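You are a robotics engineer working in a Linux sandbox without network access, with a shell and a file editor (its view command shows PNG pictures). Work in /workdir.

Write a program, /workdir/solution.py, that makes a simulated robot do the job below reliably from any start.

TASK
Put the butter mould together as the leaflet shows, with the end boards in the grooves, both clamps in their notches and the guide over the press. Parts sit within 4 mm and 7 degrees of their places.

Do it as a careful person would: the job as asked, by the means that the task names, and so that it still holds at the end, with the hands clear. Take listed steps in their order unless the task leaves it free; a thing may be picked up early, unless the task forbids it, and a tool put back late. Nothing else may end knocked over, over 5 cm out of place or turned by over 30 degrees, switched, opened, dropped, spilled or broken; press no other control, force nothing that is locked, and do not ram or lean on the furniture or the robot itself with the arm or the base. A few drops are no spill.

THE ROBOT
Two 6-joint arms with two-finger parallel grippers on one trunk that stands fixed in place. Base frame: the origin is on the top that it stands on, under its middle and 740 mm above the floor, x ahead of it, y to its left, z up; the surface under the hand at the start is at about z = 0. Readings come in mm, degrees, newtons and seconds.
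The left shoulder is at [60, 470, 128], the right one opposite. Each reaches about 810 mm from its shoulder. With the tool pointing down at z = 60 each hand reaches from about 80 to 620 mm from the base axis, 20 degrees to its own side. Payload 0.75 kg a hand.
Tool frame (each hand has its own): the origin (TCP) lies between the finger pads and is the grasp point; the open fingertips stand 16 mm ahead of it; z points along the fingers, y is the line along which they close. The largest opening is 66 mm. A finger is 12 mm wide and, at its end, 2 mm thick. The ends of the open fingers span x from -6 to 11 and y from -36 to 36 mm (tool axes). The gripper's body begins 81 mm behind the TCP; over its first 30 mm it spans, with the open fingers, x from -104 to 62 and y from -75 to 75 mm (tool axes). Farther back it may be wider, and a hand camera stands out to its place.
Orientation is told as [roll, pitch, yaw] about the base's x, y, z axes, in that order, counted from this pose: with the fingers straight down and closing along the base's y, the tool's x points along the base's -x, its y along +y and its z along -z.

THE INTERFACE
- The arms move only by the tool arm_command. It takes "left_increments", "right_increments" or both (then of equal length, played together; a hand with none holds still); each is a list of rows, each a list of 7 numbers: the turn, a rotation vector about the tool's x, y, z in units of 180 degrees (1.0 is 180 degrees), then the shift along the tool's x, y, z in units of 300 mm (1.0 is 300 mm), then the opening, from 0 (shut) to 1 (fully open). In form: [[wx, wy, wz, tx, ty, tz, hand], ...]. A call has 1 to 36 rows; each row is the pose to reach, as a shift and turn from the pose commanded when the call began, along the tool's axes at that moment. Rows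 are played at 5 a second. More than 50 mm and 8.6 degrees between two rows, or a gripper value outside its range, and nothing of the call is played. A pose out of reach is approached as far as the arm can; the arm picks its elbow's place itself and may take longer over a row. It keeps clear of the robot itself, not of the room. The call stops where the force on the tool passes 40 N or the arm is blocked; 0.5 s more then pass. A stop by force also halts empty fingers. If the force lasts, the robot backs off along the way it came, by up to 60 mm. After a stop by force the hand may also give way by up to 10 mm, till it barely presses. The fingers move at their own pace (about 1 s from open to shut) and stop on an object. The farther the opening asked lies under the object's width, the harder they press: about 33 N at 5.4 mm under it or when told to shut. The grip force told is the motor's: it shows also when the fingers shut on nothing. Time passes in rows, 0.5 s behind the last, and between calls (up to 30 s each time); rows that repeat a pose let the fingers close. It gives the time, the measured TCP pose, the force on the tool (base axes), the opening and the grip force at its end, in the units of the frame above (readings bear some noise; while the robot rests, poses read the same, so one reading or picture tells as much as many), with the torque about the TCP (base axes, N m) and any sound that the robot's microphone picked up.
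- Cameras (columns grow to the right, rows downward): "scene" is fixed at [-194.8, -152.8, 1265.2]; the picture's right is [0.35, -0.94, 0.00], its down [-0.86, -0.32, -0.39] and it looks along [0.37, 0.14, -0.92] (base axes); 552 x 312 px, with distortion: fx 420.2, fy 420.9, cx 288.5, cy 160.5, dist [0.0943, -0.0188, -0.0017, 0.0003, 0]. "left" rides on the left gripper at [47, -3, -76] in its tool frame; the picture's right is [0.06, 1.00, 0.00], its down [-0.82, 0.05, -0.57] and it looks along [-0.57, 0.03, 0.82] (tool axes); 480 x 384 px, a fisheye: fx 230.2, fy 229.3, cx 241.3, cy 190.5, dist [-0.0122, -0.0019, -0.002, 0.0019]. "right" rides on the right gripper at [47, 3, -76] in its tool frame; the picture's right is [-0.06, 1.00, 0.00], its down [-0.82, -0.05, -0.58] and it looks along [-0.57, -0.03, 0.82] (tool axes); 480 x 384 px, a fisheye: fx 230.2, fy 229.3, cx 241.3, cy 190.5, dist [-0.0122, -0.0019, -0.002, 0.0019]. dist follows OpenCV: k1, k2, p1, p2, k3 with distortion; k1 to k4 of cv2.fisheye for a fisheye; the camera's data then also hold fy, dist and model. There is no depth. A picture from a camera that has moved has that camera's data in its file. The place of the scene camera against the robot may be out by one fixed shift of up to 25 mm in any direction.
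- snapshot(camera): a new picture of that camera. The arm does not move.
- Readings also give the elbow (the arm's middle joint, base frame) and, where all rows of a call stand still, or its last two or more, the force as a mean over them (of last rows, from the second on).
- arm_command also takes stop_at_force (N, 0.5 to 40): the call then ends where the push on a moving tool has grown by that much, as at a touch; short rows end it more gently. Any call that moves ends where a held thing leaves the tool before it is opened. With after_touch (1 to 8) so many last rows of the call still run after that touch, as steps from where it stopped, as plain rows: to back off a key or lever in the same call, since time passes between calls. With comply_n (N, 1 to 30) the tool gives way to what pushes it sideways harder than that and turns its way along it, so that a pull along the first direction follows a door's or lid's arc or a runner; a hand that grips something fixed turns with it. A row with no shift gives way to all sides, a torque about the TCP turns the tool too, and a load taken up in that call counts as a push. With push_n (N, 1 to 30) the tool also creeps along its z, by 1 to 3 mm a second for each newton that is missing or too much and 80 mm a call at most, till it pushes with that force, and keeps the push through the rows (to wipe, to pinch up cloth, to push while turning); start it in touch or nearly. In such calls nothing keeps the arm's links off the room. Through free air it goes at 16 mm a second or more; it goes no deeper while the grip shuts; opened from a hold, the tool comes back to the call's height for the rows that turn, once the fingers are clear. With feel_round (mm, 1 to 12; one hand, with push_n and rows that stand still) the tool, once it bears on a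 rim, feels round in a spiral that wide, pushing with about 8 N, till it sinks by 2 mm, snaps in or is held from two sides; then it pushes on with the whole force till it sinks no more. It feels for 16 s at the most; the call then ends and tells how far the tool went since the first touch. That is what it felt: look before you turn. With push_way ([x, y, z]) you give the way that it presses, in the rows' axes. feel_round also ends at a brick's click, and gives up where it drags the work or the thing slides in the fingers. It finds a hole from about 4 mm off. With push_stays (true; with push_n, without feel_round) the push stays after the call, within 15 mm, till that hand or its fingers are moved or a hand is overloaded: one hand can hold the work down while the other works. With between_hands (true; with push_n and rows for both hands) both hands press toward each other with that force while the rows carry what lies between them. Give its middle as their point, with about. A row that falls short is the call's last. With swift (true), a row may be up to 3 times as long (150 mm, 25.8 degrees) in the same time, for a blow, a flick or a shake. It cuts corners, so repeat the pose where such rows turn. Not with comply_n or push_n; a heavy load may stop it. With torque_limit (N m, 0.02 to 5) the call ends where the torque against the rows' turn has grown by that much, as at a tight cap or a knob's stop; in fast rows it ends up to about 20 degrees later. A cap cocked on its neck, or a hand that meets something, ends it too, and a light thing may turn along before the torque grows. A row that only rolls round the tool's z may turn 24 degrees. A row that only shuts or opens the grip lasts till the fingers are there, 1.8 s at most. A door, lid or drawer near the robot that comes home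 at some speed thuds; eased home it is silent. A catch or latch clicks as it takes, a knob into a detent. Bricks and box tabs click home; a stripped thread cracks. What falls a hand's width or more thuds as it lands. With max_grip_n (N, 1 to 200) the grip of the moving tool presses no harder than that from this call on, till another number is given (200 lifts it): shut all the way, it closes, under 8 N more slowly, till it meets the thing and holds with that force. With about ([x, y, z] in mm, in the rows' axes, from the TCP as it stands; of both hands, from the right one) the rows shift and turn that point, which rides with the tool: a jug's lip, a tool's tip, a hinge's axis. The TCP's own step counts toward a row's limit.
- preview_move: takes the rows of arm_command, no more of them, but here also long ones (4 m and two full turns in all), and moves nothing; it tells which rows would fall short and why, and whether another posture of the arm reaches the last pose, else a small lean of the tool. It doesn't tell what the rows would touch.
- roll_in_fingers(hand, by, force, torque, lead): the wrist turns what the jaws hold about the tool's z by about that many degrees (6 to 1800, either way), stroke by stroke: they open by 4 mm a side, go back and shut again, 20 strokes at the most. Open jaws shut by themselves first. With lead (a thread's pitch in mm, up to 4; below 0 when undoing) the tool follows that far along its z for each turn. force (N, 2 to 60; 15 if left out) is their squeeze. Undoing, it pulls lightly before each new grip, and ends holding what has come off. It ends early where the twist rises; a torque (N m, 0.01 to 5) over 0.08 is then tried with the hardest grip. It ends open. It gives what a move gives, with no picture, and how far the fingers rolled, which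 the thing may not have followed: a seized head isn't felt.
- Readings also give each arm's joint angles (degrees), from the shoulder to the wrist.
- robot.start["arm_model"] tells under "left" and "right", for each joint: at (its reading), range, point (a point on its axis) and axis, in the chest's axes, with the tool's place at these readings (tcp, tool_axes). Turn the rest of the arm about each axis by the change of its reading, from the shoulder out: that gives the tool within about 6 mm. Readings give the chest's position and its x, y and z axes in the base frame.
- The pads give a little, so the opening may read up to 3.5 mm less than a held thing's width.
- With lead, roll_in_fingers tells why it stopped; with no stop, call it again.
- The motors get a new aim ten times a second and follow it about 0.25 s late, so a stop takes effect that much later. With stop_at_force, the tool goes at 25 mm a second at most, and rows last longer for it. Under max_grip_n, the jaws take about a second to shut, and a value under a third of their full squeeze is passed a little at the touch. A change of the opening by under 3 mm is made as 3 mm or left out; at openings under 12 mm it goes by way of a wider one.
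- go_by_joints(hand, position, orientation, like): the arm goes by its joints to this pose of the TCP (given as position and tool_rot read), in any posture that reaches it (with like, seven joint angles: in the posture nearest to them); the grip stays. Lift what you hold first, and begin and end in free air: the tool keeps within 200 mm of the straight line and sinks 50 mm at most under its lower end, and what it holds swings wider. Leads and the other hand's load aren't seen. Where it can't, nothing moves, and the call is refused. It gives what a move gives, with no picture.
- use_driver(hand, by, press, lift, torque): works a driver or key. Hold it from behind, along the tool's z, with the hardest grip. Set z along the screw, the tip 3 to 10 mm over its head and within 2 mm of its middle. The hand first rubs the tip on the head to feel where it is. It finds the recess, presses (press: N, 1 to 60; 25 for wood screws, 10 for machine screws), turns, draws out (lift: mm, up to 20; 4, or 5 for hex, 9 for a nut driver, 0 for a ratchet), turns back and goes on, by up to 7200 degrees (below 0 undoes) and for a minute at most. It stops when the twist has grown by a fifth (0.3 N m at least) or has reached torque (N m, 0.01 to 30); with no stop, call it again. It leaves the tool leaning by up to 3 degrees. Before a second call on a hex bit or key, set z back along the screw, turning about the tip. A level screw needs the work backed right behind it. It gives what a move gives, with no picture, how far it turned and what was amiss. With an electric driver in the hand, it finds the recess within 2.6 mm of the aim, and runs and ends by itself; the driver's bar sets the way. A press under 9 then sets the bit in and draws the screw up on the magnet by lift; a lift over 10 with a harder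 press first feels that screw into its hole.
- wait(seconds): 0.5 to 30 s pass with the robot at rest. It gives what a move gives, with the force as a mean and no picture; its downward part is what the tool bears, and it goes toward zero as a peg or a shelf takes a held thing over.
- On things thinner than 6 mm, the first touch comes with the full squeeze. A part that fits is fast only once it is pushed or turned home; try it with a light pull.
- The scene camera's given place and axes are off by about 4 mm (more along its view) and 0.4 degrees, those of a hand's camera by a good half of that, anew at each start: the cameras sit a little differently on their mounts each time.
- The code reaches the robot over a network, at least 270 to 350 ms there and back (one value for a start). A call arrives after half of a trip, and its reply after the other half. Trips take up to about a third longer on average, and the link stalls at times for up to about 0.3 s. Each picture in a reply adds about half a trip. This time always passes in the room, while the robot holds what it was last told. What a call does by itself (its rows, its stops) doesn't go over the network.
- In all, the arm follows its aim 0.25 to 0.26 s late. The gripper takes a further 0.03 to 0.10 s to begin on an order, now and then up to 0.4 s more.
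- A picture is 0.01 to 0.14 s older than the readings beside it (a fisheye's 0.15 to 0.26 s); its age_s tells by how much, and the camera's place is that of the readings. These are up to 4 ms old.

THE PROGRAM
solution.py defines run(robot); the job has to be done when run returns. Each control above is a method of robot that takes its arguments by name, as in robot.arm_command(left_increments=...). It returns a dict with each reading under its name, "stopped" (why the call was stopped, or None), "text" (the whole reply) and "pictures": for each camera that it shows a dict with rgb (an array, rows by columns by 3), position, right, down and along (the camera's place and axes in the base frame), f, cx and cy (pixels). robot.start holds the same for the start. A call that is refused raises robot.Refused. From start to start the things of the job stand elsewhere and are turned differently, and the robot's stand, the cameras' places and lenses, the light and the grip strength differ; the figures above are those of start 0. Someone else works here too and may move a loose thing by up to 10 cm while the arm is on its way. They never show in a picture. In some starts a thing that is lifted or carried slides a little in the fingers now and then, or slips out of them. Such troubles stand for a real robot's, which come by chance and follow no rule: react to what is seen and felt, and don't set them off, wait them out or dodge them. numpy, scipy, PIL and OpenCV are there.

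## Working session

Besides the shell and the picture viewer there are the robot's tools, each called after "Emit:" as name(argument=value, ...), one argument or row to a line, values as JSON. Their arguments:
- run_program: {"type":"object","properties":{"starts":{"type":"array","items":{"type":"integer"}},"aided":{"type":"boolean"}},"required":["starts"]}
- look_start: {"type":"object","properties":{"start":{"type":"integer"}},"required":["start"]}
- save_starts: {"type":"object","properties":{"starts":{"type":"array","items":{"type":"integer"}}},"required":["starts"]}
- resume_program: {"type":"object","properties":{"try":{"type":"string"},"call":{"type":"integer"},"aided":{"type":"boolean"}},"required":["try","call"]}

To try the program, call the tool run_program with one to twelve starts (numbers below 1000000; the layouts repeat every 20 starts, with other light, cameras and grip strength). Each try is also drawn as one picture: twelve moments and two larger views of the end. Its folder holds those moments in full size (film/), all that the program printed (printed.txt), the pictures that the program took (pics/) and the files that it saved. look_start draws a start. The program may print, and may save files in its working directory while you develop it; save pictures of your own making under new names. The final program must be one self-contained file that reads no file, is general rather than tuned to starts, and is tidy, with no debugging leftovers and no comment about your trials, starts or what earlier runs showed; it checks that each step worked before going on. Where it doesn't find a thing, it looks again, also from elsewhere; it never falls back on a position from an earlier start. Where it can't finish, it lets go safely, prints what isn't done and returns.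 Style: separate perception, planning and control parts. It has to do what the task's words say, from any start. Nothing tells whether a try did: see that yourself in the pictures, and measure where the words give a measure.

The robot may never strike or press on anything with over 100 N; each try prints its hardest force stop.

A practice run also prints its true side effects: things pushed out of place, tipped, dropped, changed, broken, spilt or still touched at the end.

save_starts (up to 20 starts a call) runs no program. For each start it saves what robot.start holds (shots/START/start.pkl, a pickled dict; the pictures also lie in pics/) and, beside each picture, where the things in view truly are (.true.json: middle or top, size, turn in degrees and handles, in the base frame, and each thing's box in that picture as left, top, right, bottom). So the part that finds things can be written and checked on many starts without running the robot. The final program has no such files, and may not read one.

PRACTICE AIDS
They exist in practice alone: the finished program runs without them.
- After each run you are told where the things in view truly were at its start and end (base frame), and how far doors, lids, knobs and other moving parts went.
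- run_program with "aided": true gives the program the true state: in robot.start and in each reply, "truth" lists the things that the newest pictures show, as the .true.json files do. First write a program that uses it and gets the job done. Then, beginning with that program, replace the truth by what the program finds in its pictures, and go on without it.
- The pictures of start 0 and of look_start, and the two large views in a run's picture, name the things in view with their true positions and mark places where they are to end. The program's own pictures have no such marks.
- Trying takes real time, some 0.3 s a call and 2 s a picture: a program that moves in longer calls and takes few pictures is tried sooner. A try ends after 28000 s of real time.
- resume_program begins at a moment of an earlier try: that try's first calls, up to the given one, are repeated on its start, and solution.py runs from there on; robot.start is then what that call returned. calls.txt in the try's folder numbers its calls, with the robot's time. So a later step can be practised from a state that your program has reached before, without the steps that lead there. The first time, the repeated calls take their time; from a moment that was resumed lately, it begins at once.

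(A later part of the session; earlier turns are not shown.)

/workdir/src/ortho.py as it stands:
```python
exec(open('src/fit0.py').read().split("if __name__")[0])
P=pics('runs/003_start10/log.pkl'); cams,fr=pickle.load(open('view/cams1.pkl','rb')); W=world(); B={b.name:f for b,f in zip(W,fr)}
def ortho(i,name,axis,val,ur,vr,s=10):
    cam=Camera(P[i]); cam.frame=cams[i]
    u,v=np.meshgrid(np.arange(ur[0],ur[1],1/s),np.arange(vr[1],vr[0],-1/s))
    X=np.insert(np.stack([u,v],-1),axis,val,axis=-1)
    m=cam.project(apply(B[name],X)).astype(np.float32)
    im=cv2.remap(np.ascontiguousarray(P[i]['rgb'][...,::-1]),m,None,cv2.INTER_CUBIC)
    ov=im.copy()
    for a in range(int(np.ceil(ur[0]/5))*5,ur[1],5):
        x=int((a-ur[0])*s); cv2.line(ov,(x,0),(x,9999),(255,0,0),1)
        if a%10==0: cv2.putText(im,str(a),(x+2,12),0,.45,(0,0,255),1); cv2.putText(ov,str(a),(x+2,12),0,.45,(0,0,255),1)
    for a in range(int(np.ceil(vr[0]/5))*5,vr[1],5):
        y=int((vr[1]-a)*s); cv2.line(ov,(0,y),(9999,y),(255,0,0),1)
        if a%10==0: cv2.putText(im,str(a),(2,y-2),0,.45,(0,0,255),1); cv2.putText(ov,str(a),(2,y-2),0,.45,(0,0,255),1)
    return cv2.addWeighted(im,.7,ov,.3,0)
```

```bash
cd /workdir; cat src/p0_head.py src/p1_geom.py src/p3_fit.py
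```

```text
"""Assemble the butter mould: sides, end boards, clamps, press and guide, in the leaflet's order.

The program has four parts: geometry (frames, the arms, the shapes of the things), perception
(fitting those shapes to pictures), control (moving the soft arms exactly) and planning (the job).
Lengths are in mm, angles in degrees unless a name says otherwise, poses are 4 x 4 matrices.
"""
import cv2
import numpy as np
from scipy.spatial import ConvexHull
from scipy.spatial.transform import Rotation


# ======================================================================================
# Geometry: frames
# ======================================================================================

def turn(axis, degrees):
    """Pose that turns about 'x', 'y' or 'z'."""
    return pose(rotation=Rotation.from_euler(axis, degrees, degrees=True).as_matrix())


def shift(x=0.0, y=0.0, z=0.0):
    return pose((x, y, z))


def pose(position=(0.0, 0.0, 0.0), rotation=None):
    result = np.eye(4)
    result[:3, 3] = position
    if rotation is not None:
        result[:3, :3] = rotation
    return result


def inverse(frame):
    return pose(-frame[:3, :3].T @ frame[:3, 3], frame[:3, :3].T)


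def apply(frame, points):
    return np.asarray(points, float) @ frame[:3, :3].T + frame[:3, 3]


def unit(vectors):
    return vectors / (np.linalg.norm(vectors, axis=-1, keepdims=True) + 1e-12)


def wrap(degrees, period=360.0):
    return (degrees + period / 2) % period - period / 2


def heading(frame):
    """Direction of the frame's x axis seen from above."""
    return float(np.degrees(np.arctan2(frame[1, 0], frame[0, 0])))


def lean(frame):
    """Angle between the frame's z axis and the vertical."""
    return float(np.degrees(np.arccos(np.clip(frame[2, 2], -1.0, 1.0))))


def nudged(frame, twist, pivot=None):
    """The frame shifted by twist[:3] and turned by twist[3:] (radians) about a pivot."""
    pivot = frame[:3, 3] if pivot is None else pivot
    rotation = Rotation.from_rotvec(twist[3:]).as_matrix()
    return pose(pivot + twist[:3] + rotation @ (frame[:3, 3] - pivot), rotation @ frame[:3, :3])


def twist_between(start, end):
    """The twist that nudges start into end."""
    rotation = Rotation.from_matrix(end[:3, :3] @ start[:3, :3].T).as_rotvec()
    return np.concatenate([end[:3, 3] - start[:3, 3], rotation])


def distance(start, end):
    """(mm, degrees) between two poses."""
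    twist = twist_between(start, end)
    return float(np.linalg.norm(twist[:3])), float(np.degrees(np.linalg.norm(twist[3:])))


def spread(mm, degrees):
    """Covariance of a twist from its standard deviations (one value or three for each half)."""
    return np.diag(np.concatenate([np.broadcast_to(mm, 3), np.radians(np.broadcast_to(degrees, 3))]) ** 2)


# ======================================================================================
# Geometry: shapes made of convex pieces
# ======================================================================================

COLOURS = {"wood": (225, 180, 122), "pale": (225, 208, 160), "dark": (88, 44, 18),
           "groove": (95, 45, 16), "slot": (125, 88, 45), "print": (160, 104, 42),
           "rack": (170, 125, 70), "felt": (52, 84, 66), "table": (196, 182, 168),
           "finger": (28, 28, 30)}
MATERIALS = list(COLOURS)


def box(x, y, z, material):
    return np.array([(a, b, c) for a in x for b in y for c in z], float), material


def prism(outline, axis, span, material):
    """A convex outline drawn out along an axis (0, 1 or 2)."""
    return np.array([np.insert(np.array(p, float), axis, s) for p in outline for s in span]), material


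def round_piece(rings, material, facets=20):
    """A convex turned piece from (radius, height) pairs."""
    angles = np.arange(facets) * 2 * np.pi / facets
    return np.array([(r * np.cos(a), r * np.sin(a), z) for r, z in rings for a in angles]), material


def mirrored(pieces, axis):
    flip = np.where(np.arange(3) == axis, -1.0, 1.0)
    return pieces + [(corners * flip, material) for corners, material in pieces]


def placed(pieces, frame):
    return [(apply(frame, corners), material) for corners, material in pieces]


class Shape:
    """A union of convex pieces, with points along every edge that may show in a picture."""

    def __init__(self, pieces, spacing=2.0):
        planes, edges = [], []
        for corners, _ in pieces:
            hull = ConvexHull(corners)
            planes.append(hull.equations[np.unique(hull.equations.round(4) + 0.0, axis=0, return_index=True)[1]])
            edges += self._edges(hull)
        counts = [len(p) for p in planes]
        self.planes = np.vstack(planes)
        self.first_plane = np.concatenate([[0], np.cumsum(counts)[:-1]])
        self.piece_of_plane = np.repeat(np.arange(len(pieces)), counts)
        self.material = np.array([MATERIALS.index(m) for _, m in pieces])
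        self.corners = np.vstack([c for c, _ in pieces])
        self.low, self.high = self.corners.min(0), self.corners.max(0)
        self.middle = (self.low + self.high) / 2
        self._sample(edges, spacing)

    @staticmethod
    def _edges(hull):
        found = []
        for facet, neighbours in enumerate(hull.neighbors):
            for k, other in enumerate(neighbours):
                normals = hull.equations[[facet, other], :3]
                if other > facet and normals[0] @ normals[1] < 0.9999:
                    found.append((hull.points[np.delete(hull.simplices[facet], k)], normals))
        return found

    def _sample(self, edges, spacing):
        points, tangents, normals = [], [], []
        for (start, end), pair in edges:
            count = int(round(np.linalg.norm(end - start) / spacing))
            for fraction in (np.arange(count) + 0.5) / max(count, 1):
                points.append(start + fraction * (end - start))
                tangents.append(unit(end - start))
                normals.append(pair)
        points, tangents, normals = np.array(points), np.array(tangents), np.array(normals)
        across = np.cross(tangents, normals[:, 0])
        angles = (np.arange(12) + 0.5) * np.pi / 6
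        ring = np.array([self._material_at(points + 0.4 * (np.cos(a) * normals[:, 0] + np.sin(a) * across))
                         for a in angles]).T
        solid = (ring >= 0).sum(1)
        mixed = ring.max(1) != np.where(ring >= 0, ring, 99).min(1)
        curved = np.einsum("ij,ij->i", normals[:, 0], normals[:, 1]) > 0.85
        keep = np.flatnonzero((solid < 12) & ((solid != 6) | mixed | curved))
        keep = keep[np.random.default_rng(0).permutation(len(keep))]
        self.points, self.tangents, self.normals = points[keep], tangents[keep], normals[keep]
        self.curved = curved[keep]

    def _material_at(self, points):
        inside = np.maximum.reduceat(points @ self.planes[:, :3].T + self.planes[:, 3], self.first_plane, axis=1) < 0
        last = inside.shape[1] - 1 - inside[:, ::-1].argmax(1)
        return np.where(inside.any(1), self.material[last], -1)

    def cast(self, origin, rays):
        """For rays from a point (own frame): distance to the first hit, its normal and material."""
        depth = np.full(len(rays), np.inf)
        normal, material = np.zeros((len(rays), 3)), np.zeros(len(rays), int)
        bounds = (np.array([self.low, self.high])[:, None] - origin) / np.where(rays == 0, 1e-12, rays)
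        near = np.flatnonzero(np.maximum(bounds.min(0).max(1), 0) <= bounds.max(0).min(1))
        if len(near):
            slope = (self.planes[:, :3] @ rays[near].T).astype(np.float32)
            slope[slope == 0] = 1e-12
            reach = -(self.planes[:, :3] @ origin + self.planes[:, 3]).astype(np.float32)[:, None] / slope
            entries = np.where(slope < 0, reach, -np.inf)
            enter = np.maximum.reduceat(entries, self.first_plane)
            leave = np.minimum.reduceat(np.where(slope > 0, reach, np.inf), self.first_plane)
            enter[(enter > leave) | (enter < 0)] = np.inf
            piece = enter.argmin(0)
            plane = np.where(self.piece_of_plane[:, None] == piece, entries, -np.inf).argmax(0)
            depth[near], normal[near], material[near] = enter.min(0), self.planes[plane, :3], self.material[piece]
        return depth, normal, material


# ======================================================================================
# Perception: cameras and the fit of shapes to the edges in a picture
# ======================================================================================

GAMMA = 2.2


def tones(rgb):
    """Log brightness and two log colour ratios: their steps don't depend on the light."""
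    log = np.log(np.maximum(np.asarray(rgb, np.float32), 0) + 8.0)
    return np.stack([log @ np.float32([0.35, 0.5, 0.15]), log[..., 0] - log[..., 1], log[..., 1] - log[..., 2]], -1)


class Camera:
    """A picture with its lens and the pose that it is believed to have been taken from."""

    def __init__(self, picture):
        self.light = cv2.GaussianBlur((np.asarray(picture["rgb"], np.float32) / 255) ** GAMMA, (0, 0), 0.6)
        self.rgb = 255 * self.light ** (1 / GAMMA)
        self.focal = np.array([picture["f"], picture.get("fy", picture["f"])], float)
        self.centre = np.array([picture["cx"], picture["cy"]], float)
        self.lens = np.array(picture.get("dist", np.zeros(5)), float)
        self.fisheye = picture.get("model") == "fisheye"
        axes = np.array([picture["right"], picture["down"], picture["along"]], float).T
        self.told = pose(picture["position"], Rotation.from_matrix(axes).as_matrix())
        self.frame = self.told.copy()
        self.usable = np.ones(self.rgb.shape[:2], np.uint8)
        self.usable[:2], self.usable[-2:], self.usable[:, :2], self.usable[:, -2:] = 0, 0, 0, 0

    def project(self, points):
        local = apply(inverse(self.frame), points)
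        k = self.lens
        if self.fisheye:
            radius = np.hypot(local[..., 0], local[..., 1]) + 1e-9
            angle = np.minimum(np.arctan2(radius, local[..., 2]), 1.6)
            bent = angle * np.polyval([k[3], k[2], k[1], k[0], 1.0], angle ** 2)
            return self.centre + self.focal * local[..., :2] * (bent / radius)[..., None]
        x, y = np.moveaxis(np.clip(local[..., :2] / np.maximum(local[..., 2:], 1.0), -1.5, 1.5), -1, 0)
        square = x * x + y * y
        gain = np.polyval([k[4], k[1], k[0], 1.0], square)
        return self.centre + self.focal * np.stack([x * gain + 2 * k[2] * x * y + k[3] * (square + 2 * x * x),
                                                    y * gain + k[2] * (square + 2 * y * y) + 2 * k[3] * x * y], -1)

    def sample(self, pixels, image=None):
        """The amount of light (or an image's values) at pixels (rows by columns by 2)."""
        return cv2.remap(self.light if image is None else image, pixels.astype(np.float32), None,
                         cv2.INTER_LINEAR if image is None else cv2.INTER_NEAREST)


class Body:
    """A shape somewhere in the room, with the covariance of that place."""

    def __init__(self, name, shape, frame, doubt=None):
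        self.name, self.shape, self.frame = name, shape, frame
        self.doubt = spread(1.0, 0.5) if doubt is None else doubt

    @property
    def middle(self):
        return apply(self.frame, self.shape.middle)


def cast(bodies, origin, rays):
    """Distance, colour and material of what each ray meets first; the table lies behind it all."""
    depth = np.where(rays[:, 2] < -1e-6, -(origin[2] + 1.0) / np.minimum(rays[:, 2], -1e-6), 1e5)
    upward, material = np.ones(len(rays)), np.full(len(rays), MATERIALS.index("table"))
    for body in bodies:
        rotation = body.frame[:3, :3]
        hit, normal, stuff = body.shape.cast(apply(inverse(body.frame), origin), rays @ rotation)
        nearer = hit < depth
        depth[nearer], upward[nearer], material[nearer] = hit[nearer], normal[nearer] @ rotation[2], stuff[nearer]
    colour = np.array(list(COLOURS.values()), float)[material] * (0.74 + 0.26 * upward)[:, None]
    return depth, colour, material


class Outline:
    """The edge points of one body that should show in a picture, and the edges found beside them."""

    STEP = 0.5                                     # pixels between the samples across an edge
    STRAY = 0.06                                   # weight of "this edge doesn't show"
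    CHANCE = np.array([0.30, 0.09, 0.13])          # how far a tone step may differ from the model's

    def __init__(self, camera, body, scene, reach, limit=420):
        self.body = body
        self._visible(camera, body, scene, limit)
        self.count = len(self.points)
        if self.count:
            self._search(camera, reach)

    def _visible(self, camera, body, scene, limit):
        shape, eye = body.shape, camera.frame[:3, 3]
        facing = np.einsum("ijk,ik->ij", shape.normals, apply(inverse(body.frame), eye) - shape.points) > 0
        index = np.flatnonzero(facing.any(1))
        points = apply(body.frame, shape.points[index])
        pixels = camera.project(points)
        keep = camera.sample(pixels[None], camera.usable)[0] > 0
        keep &= ~(shape.curved[index] & facing[index].all(1))
        index, points = index[keep][:2 * limit], points[keep][:2 * limit]
        ranges = np.linalg.norm(points - eye, axis=1)
        keep = cast(scene, eye, unit(points - eye))[0] > ranges - 0.6
        index, points, ranges = index[keep][:limit], points[keep][:limit], ranges[keep][:limit]
        tangents = shape.tangents[index] @ body.frame[:3, :3].T
        sideways = np.cross(unit(points - eye), tangents)
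        pixel = unit(sideways) * (ranges / camera.focal[0])[:, None]
        offsets = np.array([-1.8, -0.1, 0.1, 1.8])[:, None, None]
        _, colour, material = cast(scene, eye, unit(points + offsets * pixel - eye).reshape(-1, 3))
        tone = tones(colour).reshape(4, -1, 3)
        own, whole = tone[2] - tone[1], tone[3] - tone[0]
        size = np.linalg.norm(whole / self.CHANCE, axis=1)
        keep = (size > 0.7) & (np.linalg.norm(sideways, axis=1) > 0.25)
        keep &= np.einsum("ij,ij->i", own, whole / self.CHANCE ** 2) > 0.5 * size ** 2
        if body.shape.material[0] != MATERIALS.index("finger"):
            keep &= (material.reshape(4, -1) != MATERIALS.index("finger")).all(0)
        self.index, self.points, self.step, self.strong = index[keep], points[keep], whole[keep], size[keep] > 1.6
        self.pixels = camera.project(self.points)
        self.along = unit(camera.project(self.points + 0.1 * tangents[keep]) - self.pixels)
        self.across = self.along[:, ::-1] * [1.0, -1.0]
        side = camera.project(self.points + pixel[keep]) - self.pixels
        self.across *= np.sign(np.einsum("ij,ij->i", self.across, side))[:, None]
        moved = camera.project(self.points + 0.1 * np.eye(3)[:, None]) - self.pixels
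        self.gain = np.einsum("kij,ij->ik", moved, self.across) / 0.1

    def _search(self, camera, reach):
        """Offsets and weights of the best edges across each point."""
        pad = 4
        half = int(reach / self.STEP) + pad
        offsets = np.arange(-half, half + 1) * self.STEP
        line = self.pixels[:, None] + offsets[None, :, None] * self.across[:, None]
        profile = np.mean([camera.sample(line + k * self.along[:, None]) for k in (-1.2, 0.0, 1.2)], axis=0)
        slope = np.linalg.norm(profile[:, 2:] - profile[:, :-2], axis=2)
        before, here, after = slope[:, pad - 2:-pad], slope[:, pad - 1:-pad + 1], slope[:, pad:-pad + 2]
        tone = tones(255 * profile ** (1 / GAMMA))
        seen = tone[:, 2 * pad:] - tone[:, :-2 * pad]
        model = self.step[:, None]
        scale = np.clip((seen * model / self.CHANCE ** 2).sum(2) / ((model / self.CHANCE) ** 2).sum(2), 0.45, 1.5)
        misfit = (((seen - scale[..., None] * model) / self.CHANCE) ** 2).sum(2)
        size = ((seen / self.CHANCE) ** 2).sum(2)
        weight = np.exp(-0.5 * misfit / (1.0 + 0.08 * size)) * size / (size + 0.35) * here / (here + 0.03 * profile[:, pad:-pad].mean(2) + 0.002)
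        weight *= (here >= before) & (here > after) & (camera.sample(line[:, pad:-pad], camera.usable) > 0)
        exact = offsets[pad:-pad] + self.STEP * 0.5 * (after - before) / np.maximum(2 * here - before - after, 1e-6)
        best = np.argsort(-weight, axis=1)[:, :max(3, int(reach / 3))]
        self.weights = np.take_along_axis(weight, best, 1)
        self.offsets = np.where(self.weights > 0, np.take_along_axis(exact, best, 1), 0.0)

    def jacobian(self, pivot):
        """Pixels across each edge for a twist of the body about a pivot."""
        return np.hstack([self.gain, np.cross(self.points - pivot, self.gain)])

    def match(self, width=1.0):
        """How well each point lies on an edge of the right kind, from 0 to 1."""
        near = self.weights * np.exp(-0.5 * (self.offsets / width) ** 2)
        return np.minimum(near.max(1) / 0.3, 1.0)


class Fit:
    """Moves a camera and some bodies, each within its doubt, till the bodies' edges fit the picture.

    Held bodies ride with the camera. After run(), quality maps each body's name to the share of its
    edge points that were found, and shown to how many of them there are.
    """

    POINTS_PER_READING = 12.0                      # neighbouring edge points share their errors

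    def __init__(self, camera, doubt, bodies, scene, held=(), pivot=None):
        self.camera, self.bodies, self.scene, self.held = camera, list(bodies), list(scene), list(held)
        self.pivot = camera.frame[:3, 3].copy() if pivot is None else pivot
        self.prior = np.zeros((6 + 6 * len(self.bodies),) * 2)
        for k, block in enumerate([doubt] + [body.doubt for body in self.bodies]):
            self.prior[6 * k:6 * k + 6, 6 * k:6 * k + 6] = block
        self.information = np.linalg.inv(self.prior)
        self.state = np.zeros(len(self.prior))
        self.starts = [camera.frame.copy()] + [body.frame.copy() for body in self.bodies]
        self.covariance, self.quality, self.shown, self.outlines = self.prior, {}, {}, []
        self.random = np.random.default_rng(1)

    def run(self, reaches=(24, 8, 3, 3)):
        for reach in reaches:
            if not self._linearise(reach):
                break
            step = self._search(reach) if reach > 5 else np.zeros(len(self.state))
            self._set(self.state + self._refine(step, (1.5, 1.0, 0.7) if reach > 5 else (1.0, 0.7, 0.5, 0.5)))
        self._linearise(3)
        for outline in self.outlines:
            self.shown[outline.body.name] = outline.count
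            self.quality[outline.body.name] = float(outline.match().mean()) if outline.count else 0.0
        return self

    def _set(self, state):
        self.state = state
        self.camera.frame = nudged(self.starts[0], state[:6], self.pivot)
        carried = self.camera.frame @ inverse(self.starts[0])
        for k, body in enumerate(self.bodies, 1):
            body.frame = nudged(self.starts[k], state[6 * k:6 * k + 6], apply(self.starts[k], body.shape.middle))
            if body in self.held:
                body.frame = carried @ body.frame

    def _linearise(self, reach):
        self.outlines = [Outline(self.camera, body, self.scene, reach) for body in self.bodies]
        blocks = []
        for k, outline in enumerate(self.outlines, 1):
            block = np.zeros((outline.count, len(self.state)))
            if outline.count:
                block[:, 6 * k:6 * k + 6] = outline.jacobian(outline.body.middle)
                if outline.body not in self.held:
                    block[:, :6] = -outline.jacobian(self.pivot + self.state[:3])
            blocks.append(block)
        self.jacobian = np.vstack(blocks)
        if len(self.jacobian) < 12:
            return False
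        self.offsets = np.vstack([o.offsets for o in self.outlines if o.count])
        self.weights = np.vstack([o.weights for o in self.outlines if o.count])
        return True

    def _near(self, step, width):
        misses = self.offsets - (self.jacobian @ step)[:, None]
        return misses, self.weights * np.exp(-0.5 * (misses / width) ** 2)

    def _score(self, step, width):
        state = self.state + step
        found = np.log1p(self._near(step, width)[1].max(1) / Outline.STRAY).sum()
        return found / self.POINTS_PER_READING - 0.5 * state @ self.information @ state

    def _refine(self, step, widths):
        for width in widths:
            misses, near = self._near(step, width)
            share = near / (near.sum(1, keepdims=True) + Outline.STRAY)
            gain = 1.0 / (self.POINTS_PER_READING * (0.45 * width) ** 2)
            normal = gain * (self.jacobian.T * share.sum(1)) @ self.jacobian + self.information
            pull = gain * self.jacobian.T @ (share * misses).sum(1) - self.information @ (self.state + step)
            step = step + np.linalg.solve(normal, pull)
        self.covariance = np.linalg.inv(normal)
        return step

    def _search(self, reach, draws=500, tries=6):
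        """The best of many random steps, each drawn onto the nearest edges."""
        rows = self.random.permutation(len(self.jacobian))[:400]
        width = max(1.5, reach / 8)
        grid = np.arange(-reach - 2, reach + 3)
        near = self.weights[rows, :, None] * np.exp(-0.5 * ((self.offsets[rows, :, None] - grid) / width) ** 2)
        table = np.log1p(near.max(1) / Outline.STRAY)
        table[:, [0, -1]] = 0.0
        limited = np.linalg.inv(self.information + self.jacobian.T @ self.jacobian / len(self.jacobian) * 4 / reach ** 2)
        root = np.linalg.cholesky(limited)
        steps = np.zeros((1, len(self.state)))
        for size in (1.0, 0.5, 0.25):
            parents = steps[np.arange(draws) % len(steps)]
            steps = np.vstack([steps, parents + size * self.random.standard_normal(parents.shape) @ root.T])
            columns = np.clip(np.rint(steps @ self.jacobian[rows].T).astype(int) - grid[0], 0, len(grid) - 1)
            steps = steps[np.argsort(-table[np.arange(len(rows)), columns].sum(1))[:25]]
        starts = [np.zeros(len(self.state))] + list(steps[::4][:tries])
        ends = [self._refine(step, (1.5 * width, width, width, 1.5, 1.0)) for step in starts]
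        return max(ends, key=lambda step: self._score(step, 1.0))
```

```bash
cd /workdir; cat src/shapes0.py src/explore_lib.py src/fit0.py src/kinfit.py src/viewer.py
```

```text
MAT_TOP=11.0
def base_pieces():
    H,F,sx,y0,y1=24,15,90.8,34.2,49.8
    pieces=[box((-108,108),(-68,68),(2,F),'wood'),box((-sx,sx),(-y0,y0),(F,H),'wood')]
    pieces+=mirrored([box((-sx,sx),(y1,68),(F,H),'wood'),box((-sx,sx),(y0,y1),(F-1,F+.02),'slot')],1)
    pieces+=mirrored([box((sx,108),(-68,68),(F,H),'wood')],0)
    for k in range(8):
        pieces+=placed([prism([(4,0),(13,3.4),(21.5,0),(13,-3.4)],2,(H-1,H+.02),'print')],turn('z',45*k))
    return pieces
def side_pieces():
    H,N=74,66
    half=[box((54.5,65.5),(-7,2.5),(1.5,H),'wood'),box((54.5,65.5),(2,2.52),(1.52,H-.02),'groove'),box((65.5,69.5),(-7,7),(1.5,H),'wood'),box((69.5,84.5),(-7,7),(1.5,N),'wood'),box((84.5,90),(-7,7),(1.5,H),'wood')]
    return [box((-54.5,54.5),(-7,7),(1.5,H),'wood')]+mirrored(half,0)
def end_pieces(): return [box((-39,39),(-5,5),(1.5,65),'pale')]
def clamp_pieces():
    return [box((-63,63),(-7,7),(20,38),'dark')]+mirrored([prism([(49.5,20),(63,20),(63,0),(52.5,0),(49.5,5)],1,(-7,7),'dark')],0)
def press_pieces():
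    return [box((-54,54),(-34,34),(1.5,12),'wood'),round_piece([(14,12),(9.5,22)],'wood'),round_piece([(9.5,22),(9.5,68)],'wood'),round_piece([(9.5,66),(14,72),(14,94),(9,99),(3,100)],'wood')]
def guide_pieces():
    n=24; a=np.pi*2/n
    ring=[placed([prism([(15.5,0),(24,0),(24*np.cos(a),24*np.sin(a)),(15.5*np.cos(a),15.5*np.sin(a))],2,(12,28),'pale')],turn('z',360/n*k))[0] for k in range(n)]
    return ring+mirrored([box((20,62),(-11,11),(12,28),'pale'),prism([(50,12),(62,12),(62,0),(53,0),(50,4)],1,(-11,11),'pale')],0)
def mat_pieces():
    p=[box((-155,155),(-270,270),(0,10),'rack'),box((-154.5,154.5),(-269.5,269.5),(10,11),'felt')]
    for y in (165,240):
        p+=placed(mirrored([box((-50,50),(7.5,15.5),(11,23),'rack')],1),shift(-55,y))
    for y in (-170,-235):
        p+=placed(mirrored([box((-25,25),(5.5,13.5),(11,23),'rack')],1),shift(-100,y))
    return p
import numpy as np, pickle, time
from scipy.spatial.transform import Rotation as Rot
R0=np.diag([-1.,1.,-1.])
def rpy2R(r): return Rot.from_euler('xyz',r,degrees=True).as_matrix()@R0
def R2rpy(R): return Rot.from_matrix(R@R0.T).as_euler('xyz',degrees=True)
def Rz(a): return Rot.from_euler('z',a,degrees=True).as_matrix()
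def Ry(a): return Rot.from_euler('y',a,degrees=True).as_matrix()
def Rx(a): return Rot.from_euler('x',a,degrees=True).as_matrix()
def ik(side,p,R):
    s=-1 if side=='left' else 1
    W=np.array(p,float)-199.8*R[:,2]-np.array([60,-s*470,128])
    th=np.degrees(np.arctan2(W[1],W[0])); r=np.hypot(W[0],W[1]); d=np.hypot(r,W[2])
    L1,L2,a0=305.84,300.,11.22
    c=(d*d-L1*L1-L2*L2)/(2*L1*L2)
    if abs(c)>1: return None
    g=np.arccos(c)
    q2=np.degrees(np.arctan2(r,W[2])-np.arctan2(L2*np.sin(g),L1+L2*np.cos(g)))-a0
    q4=np.degrees(g)+a0
    M=(Rz(th)@Ry(q2+q4)).T@R
    b=np.degrees(np.arccos(np.clip(M[2,2],-1,1))); a=np.degrees(np.arctan2(M[1,2],M[0,2])); cc=np.degrees(np.arctan2(M[2,1],-M[2,0]))
    return np.array([s*th,q2,0,q4,s*a,b,s*cc])
def ok(q): return q is not None and q[3]>24 and q[5]<122 and abs(q[6])<168 and -100<q[1]<67
class Arm:
    def __init__(s,robot,side):
        s.robot=robot; s.side=side; s.last=robot.start
        s.p=np.array(robot.start[side+'_position'],float); s.R=rpy2R([0,0,0]); s.g=1.0
    def rows(s,p,R,g,step=40,astep=7,hold=1):
        dp=s.R.T@(np.array(p,float)-s.p); dw=Rot.from_matrix(s.R.T@R).as_rotvec(degrees=True)
        n=max(1,int(np.ceil(max(np.linalg.norm(dp)/step,np.linalg.norm(dw)/astep))))
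        r=[list(dw*k/n/180)+list(dp*k/n/300)+[g] for k in range(1,n+1)]
        return r+[r[-1]]*hold
    def move(s,p,R,g=None,**kw):
        g=s.g if g is None else g
        if np.ndim(R)==1: R=rpy2R(R)
        if not ok(ik(s.side,p,R)):
            print('SKIP',p,np.round(R2rpy(R))); return None
        rows=s.rows(p,R,g,**{k:kw.pop(k) for k in ('step','astep','hold') if k in kw})
        r=s.robot.arm_command(**{s.side+'_increments':[[float(x) for x in q] for q in rows]},**kw)
        s.p=np.array(p,float); s.R=R; s.g=g; s.last=r
        r['cmd']=(s.side,s.p.copy(),R.copy())
        if 'out of reach' in r['text']: print('SHORT',p)
        if r['stopped']: print('STOP',r['stopped'])
        return r
def tool(yaw,pitch=0,roll=0): return Rz(yaw)@Ry(pitch)@Rx(roll)@R0
def aim(target,R,dist,ang=12):
    """TCP so that target lies dist from camera, ang deg off tool z toward -x"""
    v=np.array([-np.sin(np.radians(ang)),0,np.cos(np.radians(ang))])
    return np.array(target,float)-R@(np.array([47,0,-76.])+dist*v)
import sys,time,pickle; sys.path.insert(0,'src')
from viewer import *
for f in ('p0_head','p1_geom','shapes0','p3_fit'): exec(open(f'src/{f}.py').read())
def draw(cam,fit,px=(240,125),f=420,W=760,H=520,pic=None):
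    S=4; im=cv2.resize(np.ascontiguousarray(pic['rgb'][...,::-1]),None,fx=S,fy=S,interpolation=cv2.INTER_CUBIC)
    for o in fit.outlines:
        if o.count:
            for p,m in zip(o.pixels,o.match()):
                cv2.circle(im,(int((p[0]+.5)*S),int((p[1]+.5)*S)),2,(255,0,0) if m>.5 else (0,0,255),-1)
    return im
def fingermask(cam):
    g=cam.rgb; m=((g.max(2)<75)&(g[...,1]-g[...,0]<7)&(g[...,0]-g[...,2]<12)).astype(np.uint8)
    m=cv2.morphologyEx(m,cv2.MORPH_OPEN,np.ones((3,3),np.uint8))
    m=cv2.dilate(m,np.ones((9,9),np.uint8)); cam.usable[m>0]=0
S={k:Shape(globals()[k+'_pieces'](),2.0 if k!='mat' else 4.0) for k in ('base','side','end','clamp','press','guide','mat')}
def world():
    F=lambda x,y,z,yaw: shift(x,y,z)@turn('z',yaw)
    flat=spread([1.5,1.5,.1],[.05,.05,1.])
    return [Body('mat',S['mat'],F(338,-13,0,-1.8),spread(.01,.01)),Body('base',S['base'],F(233,-15,10,22),spread(1.5,1.5)),
     Body('sideR',S['side'],F(289,154,11,178.2),flat),Body('sideL',S['side'],F(292,229,11,-1.8),flat),
     Body('end1',S['end'],F(231,-179,11,-1.8),flat),Body('end2',S['end'],F(229,-244,11,-1.8),flat),
     Body('press',S['press'],F(455,168,11,-88),flat),Body('guide',S['guide'],F(441,56,11,168),flat),
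     Body('clamp1',S['clamp'],F(304,-335,7,-45)@turn('x',90)@shift(0,0,-19),spread(2,2)),Body('clamp2',S['clamp'],F(431,-304,25,126)@turn('y',-5)@shift(0,0,-19),spread(2,3))]
if __name__=='__main__':
    P=pics('runs/003_start10/log.pkl'); ims=[]; out={}
    for i in range(3,37):
        cam=Camera(P[i]); fingermask(cam); W=world(); t=time.time()
        fit=Fit(cam,spread(6,3),W,W,pivot=np.array(P[i]['read'][P[i]['name']+'_position'])).run((30,14,6,3,3))
        print(i,np.round(fit.state[:3],1),np.round(np.degrees(fit.state[3:6]),1),{k:(round(v,2),fit.shown[k]) for k,v in fit.quality.items() if fit.shown[k]>30},round(time.time()-t,1))
        out[i]=cam.frame
        if i in (4,12,20,26): ims.append(draw(cam,fit,pic=P[i])[:800,500:1500][::-1,::-1])
    cv2.imwrite('view/a.png',cv2.resize(grid(ims,2),None,fx=.8,fy=.8,interpolation=cv2.INTER_AREA))
    pickle.dump(out,open('view/cams0.pkl','wb'))
exec(open('src/ortho.py').read())
from explore_lib import ik, rpy2R
from scipy.optimize import least_squares
def fk(side,q):
    s=-1 if side=='left' else 1
    return shift(60,-s*470,128)@turn('z',s*q[0])@turn('y',q[1])@shift(59.5,0,300)@turn('y',q[3])@shift(0,0,300)@turn('z',s*q[4])@turn('y',q[5])@turn('z',s*q[6])@shift(0,0,199.8)
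np.set_printoptions(linewidth=200,suppress=True,precision=2)
for side,sg in (('left',1),('right',-1)):
    idx=[i for i in cams if P[i]['name']==side]
    Mm=pose([47,-3*sg,-75.6],Rotation.from_matrix([[0.06*sg,-0.817,-0.5735],[0.9982,0.049*sg,0.0343*sg],[0,-0.5745,0.8185]]).as_matrix())
    Q=[];TT=[]
    for i in idx:
        T=Camera(P[i]).told@inverse(Mm); Q.append(ik(side,T[:3,3],T[:3,:3])); TT.append(cams[i]@inverse(Mm))
    def model(x,q):
        d=np.insert(x[:6],2,0); s2=np.sin(np.radians(q[1]+11)); s4=np.sin(np.radians(q[1]+q[3])); s6=np.sin(np.radians(q[1]+q[3]+q[5]))
        d[1]+=x[18]*(s2+.6*s4); d[3]+=x[19]*s4; d[5]+=x[20]*s6
        d+=np.insert(x[21:27],2,0)*(q-np.array([45,10,0,95,0,75,0]))/100
        T=fk(side,q+d); T=T@pose(x[6:9],Rotation.from_rotvec(np.radians(x[9:12])).as_matrix())
        return nudged(T,np.r_[x[12:15],np.radians(x[15:18])],np.array([60,sg*470,0.]))
    for name,sd in (('offs+shift',[5]*6+[1e-3]*6+[5]*3+[1e-3]*12),('+toolpos',[5]*6+[5]*3+[1e-3]*3+[5]*3+[1e-3]*12),('+toolrot',[5]*6+[5]*6+[5]*3+[1e-3]*12),('+baserot',[5]*6+[5]*6+[5]*3+[.5]*3+[1e-3]*9),('+grav',[5]*6+[5]*6+[5]*3+[.5]*3+[2]*3+[1e-3]*6),('+gain',[5]*6+[5]*6+[5]*3+[.5]*3+[2]*3+[1]*6)):
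        def res(x): return np.array([twist_between(model(x,q),T)*np.r_[1,1,1,[57.3]*3] for q,T in zip(Q,TT)])
        s=least_squares(lambda x:np.r_[(res(x)/np.r_[.5,.5,.5,.15,.15,.15]).ravel(),x/sd],np.zeros(27))
        print(side,name,'rms',np.sqrt((res(s.x)**2).mean(0)),'\n   ',s.x)
import cv2, numpy as np, pickle
def fish_proj(P,c):
    r=np.hypot(P[...,0],P[...,1])+1e-12; th=np.arctan2(r,P[...,2]); k=c['dist']
    d=th*(1+k[0]*th**2+k[1]*th**4+k[2]*th**6+k[3]*th**8)
    return np.stack([c['cx']+c['f']*d*P[...,0]/r,c['cy']+c['fy']*d*P[...,1]/r],-1)
def virt(c,px,f=600,W=700,H=520,flip=True,img=None):
    """pinhole view aimed at pixel px"""
    x=(px[0]-c['cx'])/c['f']; y=(px[1]-c['cy'])/c['fy']; th=np.hypot(x,y)+1e-9
    z=np.array([np.sin(th)*x/th,np.sin(th)*y/th,np.cos(th)])
    xa=np.array([1.,0,0]); xa-=z*(xa@z); xa/=np.linalg.norm(xa); ya=np.cross(z,xa)
    if flip: xa=-xa; ya=-ya
    u,v=np.meshgrid(np.arange(W)-W/2,np.arange(H)-H/2)
    P=u[...,None]*xa+v[...,None]*ya+f*z
    m=fish_proj(P,c).astype(np.float32)
    return cv2.remap(c['rgb'][...,::-1].copy() if img is None else img,m[...,0],m[...,1],cv2.INTER_CUBIC)
def pics(path):
    L=pickle.load(open(path,'rb')); out=[]; last=None
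    for r in L:
        if r is None: continue
        if 'left_position' in r: last=r
        for k,p in r['pictures'].items():
            p=dict(p); p['name']=k; p['read']=last; out.append(p)
    return out
def grid(ims,n):
    while len(ims)%n: ims=ims+[np.zeros_like(ims[0])]
    return np.vstack([np.hstack(ims[i:i+n]) for i in range(0,len(ims),n)])
def lab(im,t):
    im=im.copy(); cv2.putText(im,str(t),(5,22),0,0.7,(0,0,255),2); return im
```

View /workdir/start0/pics/000_scene.png

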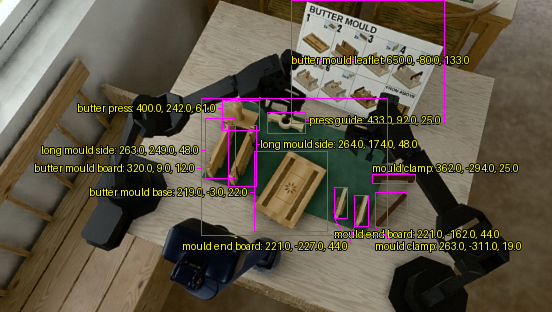

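```bash
cd /workdir; cat solution.py; cat src/bundle.py src/ortho.py; ls runs/003_start10 runs/003_start10/film | head -40; cat shots/0/pics/000_scene.true.json | head -80
```

```text
import numpy as np, pickle, time
from scipy.spatial.transform import Rotation as Rot
R0=np.diag([-1.,1.,-1.])
def rpy2R(r): return Rot.from_euler('xyz',r,degrees=True).as_matrix()@R0
def R2rpy(R): return Rot.from_matrix(R@R0.T).as_euler('xyz',degrees=True)
def Rz(a): return Rot.from_euler('z',a,degrees=True).as_matrix()
def Ry(a): return Rot.from_euler('y',a,degrees=True).as_matrix()
def Rx(a): return Rot.from_euler('x',a,degrees=True).as_matrix()
def ik(side,p,R):
    s=-1 if side=='left' else 1
    W=np.array(p,float)-199.8*R[:,2]-np.array([60,-s*470,128])
    th=np.degrees(np.arctan2(W[1],W[0])); r=np.hypot(W[0],W[1]); d=np.hypot(r,W[2])
    L1,L2,a0=305.84,300.,11.22
    c=(d*d-L1*L1-L2*L2)/(2*L1*L2)
    if abs(c)>1: return None
    g=np.arccos(c)
    q2=np.degrees(np.arctan2(r,W[2])-np.arctan2(L2*np.sin(g),L1+L2*np.cos(g)))-a0
    q4=np.degrees(g)+a0
    M=(Rz(th)@Ry(q2+q4)).T@R
    b=np.degrees(np.arccos(np.clip(M[2,2],-1,1))); a=np.degrees(np.arctan2(M[1,2],M[0,2])); cc=np.degrees(np.arctan2(M[2,1],-M[2,0]))
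    return np.array([s*th,q2,0,q4,s*a,b,s*cc])
def ok(q): return q is not None and q[3]>24 and q[5]<122 and abs(q[6])<168 and -100<q[1]<67
class Arm:
    def __init__(s,robot,side):
        s.robot=robot; s.side=side; s.last=robot.start
        s.p=np.array(robot.start[side+'_position'],float); s.R=rpy2R([0,0,0]); s.g=1.0
    def rows(s,p,R,g,step=40,astep=7,hold=1):
        dp=s.R.T@(np.array(p,float)-s.p); dw=Rot.from_matrix(s.R.T@R).as_rotvec(degrees=True)
        n=max(1,int(np.ceil(max(np.linalg.norm(dp)/step,np.linalg.norm(dw)/astep))))
        r=[list(dw*k/n/180)+list(dp*k/n/300)+[g] for k in range(1,n+1)]
        return r+[r[-1]]*hold
    def move(s,p,R,g=None,**kw):
        g=s.g if g is None else g
        if np.ndim(R)==1: R=rpy2R(R)
        if not ok(ik(s.side,p,R)):
            print('SKIP',p,np.round(R2rpy(R))); return None
        rows=s.rows(p,R,g,**{k:kw.pop(k) for k in ('step','astep','hold') if k in kw})
        r=s.robot.arm_command(**{s.side+'_increments':[[float(x) for x in q] for q in rows]},**kw)
        s.p=np.array(p,float); s.R=R; s.g=g; s.last=r
        r['cmd']=(s.side,s.p.copy(),R.copy())
        if 'out of reach' in r['text']: print('SHORT',p)
        if r['stopped']: print('STOP',r['stopped'])
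        return r
def tool(yaw,pitch=0,roll=0): return Rz(yaw)@Ry(pitch)@Rx(roll)@R0
def aim(target,R,dist,ang=12):
    """TCP so that target lies dist from camera, ang deg off tool z toward -x"""
    v=np.array([-np.sin(np.radians(ang)),0,np.cos(np.radians(ang))])
    return np.array(target,float)-R@(np.array([47,0,-76.])+dist*v)
def run(robot):
    A={s:Arm(robot,s) for s in ('left','right')}; log=[]
    A['right'].move([250,-380,240],[0,0,0])
    a=A['left']; R=tool(0,0); p=np.array([270,30,110.])
    a.move(p+[0,0,50],R)
    def go(d,snap=True,**kw):
        r=a.move(p+d,R,**kw); log.append(r)
        if snap: log.append(robot.snapshot(camera='left'))
    go([0,0,0])
    for t in (0.5,1,3):
        r=robot.wait(seconds=t); r['cmd']=('left',a.p.copy(),a.R.copy()); log.append(r); log.append(robot.snapshot(camera='left'))
    for ax in (2,0,1):
        for v in (2,4,6,8,12,10,8,6,4,2,0,-4,-8,-6,-4,-2,0):
            d=np.zeros(3); d[ax]=-v; go(d)
    for g in (0.7,0.4,0.2,0.0):
        a.move([250,330,200],R,g=g,hold=6); log.append(a.last); log.append(robot.snapshot(camera='left'))
    pickle.dump(log,open('log.pkl','wb'))
import sys; sys.path.insert(0,'src')
exec(open('src/fit0.py').read().split("if __name__")[0])
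def bundle(P,cams,W,iters=5,report=True):
    C={}
    for i in cams:
        C[i]=Camera(P[i]); fingermask(C[i]); C[i].frame=cams[i].copy()
    keys={}; off={}
    names={id(s):k for k,s in S.items()}
    for it in range(iters):
        rows=[]
        for ci,(i,cam) in enumerate(C.items()):
            for bi,b in enumerate(W):
                o=Outline(cam,b,W,4,limit=900)
                if not o.count: continue
                n=b.shape.normals[o.index]; pl=b.shape.points[o.index]; t=b.shape.tangents[o.index]
                A=np.linalg.inv(np.concatenate([n,t[:,None]],1))  # delta=A@[d1,d2,0]
                g=np.einsum('ij,ijk->ik',o.gain@b.frame[:3,:3],A)[:,:2]
                K=[]
                for j in range(o.count):
                    kk=[]
                    for s in (0,1):
                        nn=n[j,s]; d=nn@pl[j]; nm=names[id(b.shape)]
                        if b.shape.curved[o.index[j]] or (abs(nn[2])<.99 and abs(nn[0])>.05 and abs(nn[1])>.05): key=(nm,'round',round(float(nn[2]),1),round(float(np.hypot(*pl[j,:2])/2))*2, round(float(pl[j,2]/25)))
                        else:
                            m=np.array([np.sign(pl[j,0]),np.sign(pl[j,1]) if nm not in('side','mat') else 1,1]) if nm!='mat' else np.ones(3)
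                            key=(nm,tuple(np.round(nn*m,1)+0.0),round(float(d),1))
                        kk.append(keys.setdefault(key,len(keys)))
                    K.append(kk)
                rows.append((ci,bi,o.jacobian(b.middle),-o.jacobian(cam.frame[:3,3]),g,np.array(K),o.offsets,o.weights))
        nc,nb,nk=6*len(C),6*len(W),len(keys); N=nc+nb+nk
        import scipy.sparse as sp
        I=[];J=[];V=[];r0=0
        for ci,bi,Jb,Jc,g,K,_,_ in rows:
            m=len(g); cols=np.hstack([np.tile(np.arange(6)+6*ci,(m,1)),np.tile(np.arange(6)+nc+6*bi,(m,1)),K+nc+nb])
            I.append(np.repeat(np.arange(m)+r0,14)); J.append(cols.ravel()); V.append(np.hstack([Jc,Jb,g]).ravel()); r0+=m
        Jm=sp.csr_matrix((np.concatenate(V),(np.concatenate(I),np.concatenate(J))),shape=(r0,N))
        O=np.vstack([r[6] for r in rows]); Wt=np.vstack([r[7] for r in rows])
        pri=np.concatenate([np.tile([1e-2]*3+[100]*3,len(C))]+[1/np.diag(b.doubt)*(1 if b.name!='mat' else 100) for b in W]+[np.full(nk,8.0)])
        for k,v in keys.items():
            if k[0]=='mat' and k[2] in (154.5,269.5,11.0): pri[nc+nb+v]=3000
            if k[1]==(0,0,1) and (k[0],k[2]) in (('base',24),('side',74),('end',65),('clamp',38),('guide',28)): pri[nc+nb+v]=30000
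        x=np.zeros(N)
        for w in (1.5,1.2,1,1,.8,.7,.6,.6):
            ms=O-(Jm@x)[:,None]; near=Wt*np.exp(-.5*(ms/w)**2); sh=near/(near.sum(1,keepdims=True)+.06)
            H=(Jm.T@sp.diags(sh.sum(1))@Jm).toarray()+np.diag(pri)
            x+=np.linalg.solve(H,Jm.T@(sh*ms).sum(1)-pri*x)
        for ci,cam in enumerate(C.values()): cam.frame=nudged(cam.frame,x[6*ci:6*ci+6])
        for bi,b in enumerate(W): b.frame=nudged(b.frame,x[nc+6*bi:nc+6*bi+6],b.middle)
        print(it,'rms',np.sqrt((sh*ms**2).sum()/sh.sum()),'inl',sh.sum()/len(sh))
    if report:
        d=np.diag(H)
        for k,v in sorted(keys.items(),key=lambda kv:str(kv[0])):
            if d[nc+nb+v]-pri[nc+nb+v]>40 and abs(x[nc+nb+v])>.12: print(k[0],k[1] if k[1]=='round' else [float(a) for a in k[1]],*k[2:],'%+.2f'%x[nc+nb+v],int(d[nc+nb+v]))
        for b in W: print(b.name,np.round(b.middle,1),round(heading(b.frame),2),round(lean(b.frame),2))
    return C
if __name__=='__main__':
    P=pics('runs/003_start10/log.pkl'); cams=pickle.load(open('view/cams0.pkl','rb')); W=world()
    try:
        cams,fr=pickle.load(open('view/cams1.pkl','rb'))
        for b,f in zip(W,fr): b.frame=f
    except FileNotFoundError: pass
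    C=bundle(P,cams,W,4)
    pickle.dump(({i:c.frame for i,c in C.items()},[b.frame for b in W]),open('view/cams1.pkl','wb'))
exec(open('src/fit0.py').read().split("if __name__")[0])
P=pics('runs/003_start10/log.pkl'); cams,fr=pickle.load(open('view/cams1.pkl','rb')); W=world(); B={b.name:f for b,f in zip(W,fr)}
def ortho(i,name,axis,val,ur,vr,s=10):
    cam=Camera(P[i]); cam.frame=cams[i]
    u,v=np.meshgrid(np.arange(ur[0],ur[1],1/s),np.arange(vr[1],vr[0],-1/s))
    X=np.insert(np.stack([u,v],-1),axis,val,axis=-1)
    m=cam.project(apply(B[name],X)).astype(np.float32)
    im=cv2.remap(np.ascontiguousarray(P[i]['rgb'][...,::-1]),m,None,cv2.INTER_CUBIC)
    ov=im.copy()
    for a in range(int(np.ceil(ur[0]/5))*5,ur[1],5):
        x=int((a-ur[0])*s); cv2.line(ov,(x,0),(x,9999),(255,0,0),1)
        if a%10==0: cv2.putText(im,str(a),(x+2,12),0,.45,(0,0,255),1); cv2.putText(ov,str(a),(x+2,12),0,.45,(0,0,255),1)
    for a in range(int(np.ceil(vr[0]/5))*5,vr[1],5):
        y=int((vr[1]-a)*s); cv2.line(ov,(0,y),(9999,y),(255,0,0),1)
        if a%10==0: cv2.putText(im,str(a),(2,y-2),0,.45,(0,0,255),1); cv2.putText(ov,str(a),(2,y-2),0,.45,(0,0,255),1)
    return cv2.addWeighted(im,.7,ov,.3,0)
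runs/003_start10:
calls.txt
film
film.png
log.pkl
pics
printed.txt
solution.py

runs/003_start10/film:
00_0s.png
01_17s.png
02_34s.png
03_53s.png
04_72s.png
05_89s.png
06_115s.png
07_135s.png
08_162s.png
09_196s.png
10_230s.png
11_248s.png
{"time_s": 0.0, "things": [{"name": "butter mould base", "centre": [219.0, -3.0, 22.0], "size": [216.0, 136.0, 24.0], "yaw": -10.0, "tilt": 1, "foot_top_z": [8.0, 36.0], "box": [254, 151, 327, 231]}, {"name": "long mould side", "centre": [264.0, 174.0, 48.0], "size": [180.0, 14.0, 74.0], "yaw": -180.0, "tilt": 0, "foot_top_z": [11.0, 85.0], "box": [228, 125, 256, 186]}, {"name": "mould end board", "centre": [221.0, -162.0, 44.0], "size": [10.0, 78.0, 65.0], "yaw": -90.0, "tilt": 0, "foot_top_z": [11.0, 76.0], "box": [334, 187, 347, 218]}, {"name": "mould clamp", "centre": [263.0, -311.0, 19.0], "size": [14.0, 126.0, 38.0], "yaw": -115.0, "tilt": 0, "foot_top_z": [0.0, 38.0], "box": [375, 192, 407, 227]}, {"name": "long mould side", "centre": [263.0, 249.0, 48.0], "size": [180.0, 14.0, 74.0], "yaw": 0.0, "tilt": 0, "foot_top_z": [11.0, 85.0], "box": [205, 118, 235, 178]}, {"name": "mould end board", "centre": [221.0, -227.0, 44.0], "size": [10.0, 78.0, 65.0], "yaw": -90.0, "tilt": 0, "foot_top_z": [11.0, 76.0], "box": [354, 195, 368, 226]}, {"name": "mould clamp", "centre": [362.0, -294.0, 25.0], "size": [14.0, 126.0, 38.0], "yaw": 21.0, "tilt": 5, "foot_top_z": [0.0, 50.0], "box": [372, 174, 415, 183]}, {"name": "butter press", "centre": [400.0, 242.0, 61.0], "size": [108.0, 68.0, 100.0], "yaw": -89.0, "tilt": 0, "foot_top_z": [11.0, 111.0], "box": [222, 100, 259, 130]}, {"name": "press guide", "centre": [433.0, 92.0, 25.0], "size": [48.0, 124.0, 28.0], "yaw": 180.0, "tilt": 0, "foot_top_z": [11.0, 39.0], "box": [267, 112, 305, 133]},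 {"name": "butter mould board", "centre": [320.0, 9.0, 12.0], "size": [540.0, 310.0, 23.0], "yaw": -90.0, "tilt": 0, "foot_top_z": [0.0, 23.0], "box": [201, 98, 387, 235]}, {"name": "butter mould leaflet", "centre": [650.0, -80.0, 133.0], "size": [420.0, 193.0, 265.0], "yaw": -94.0, "tilt": 0, "foot_top_z": [0.0, 265.0], "box": [291, 0, 444, 123]}]}
```

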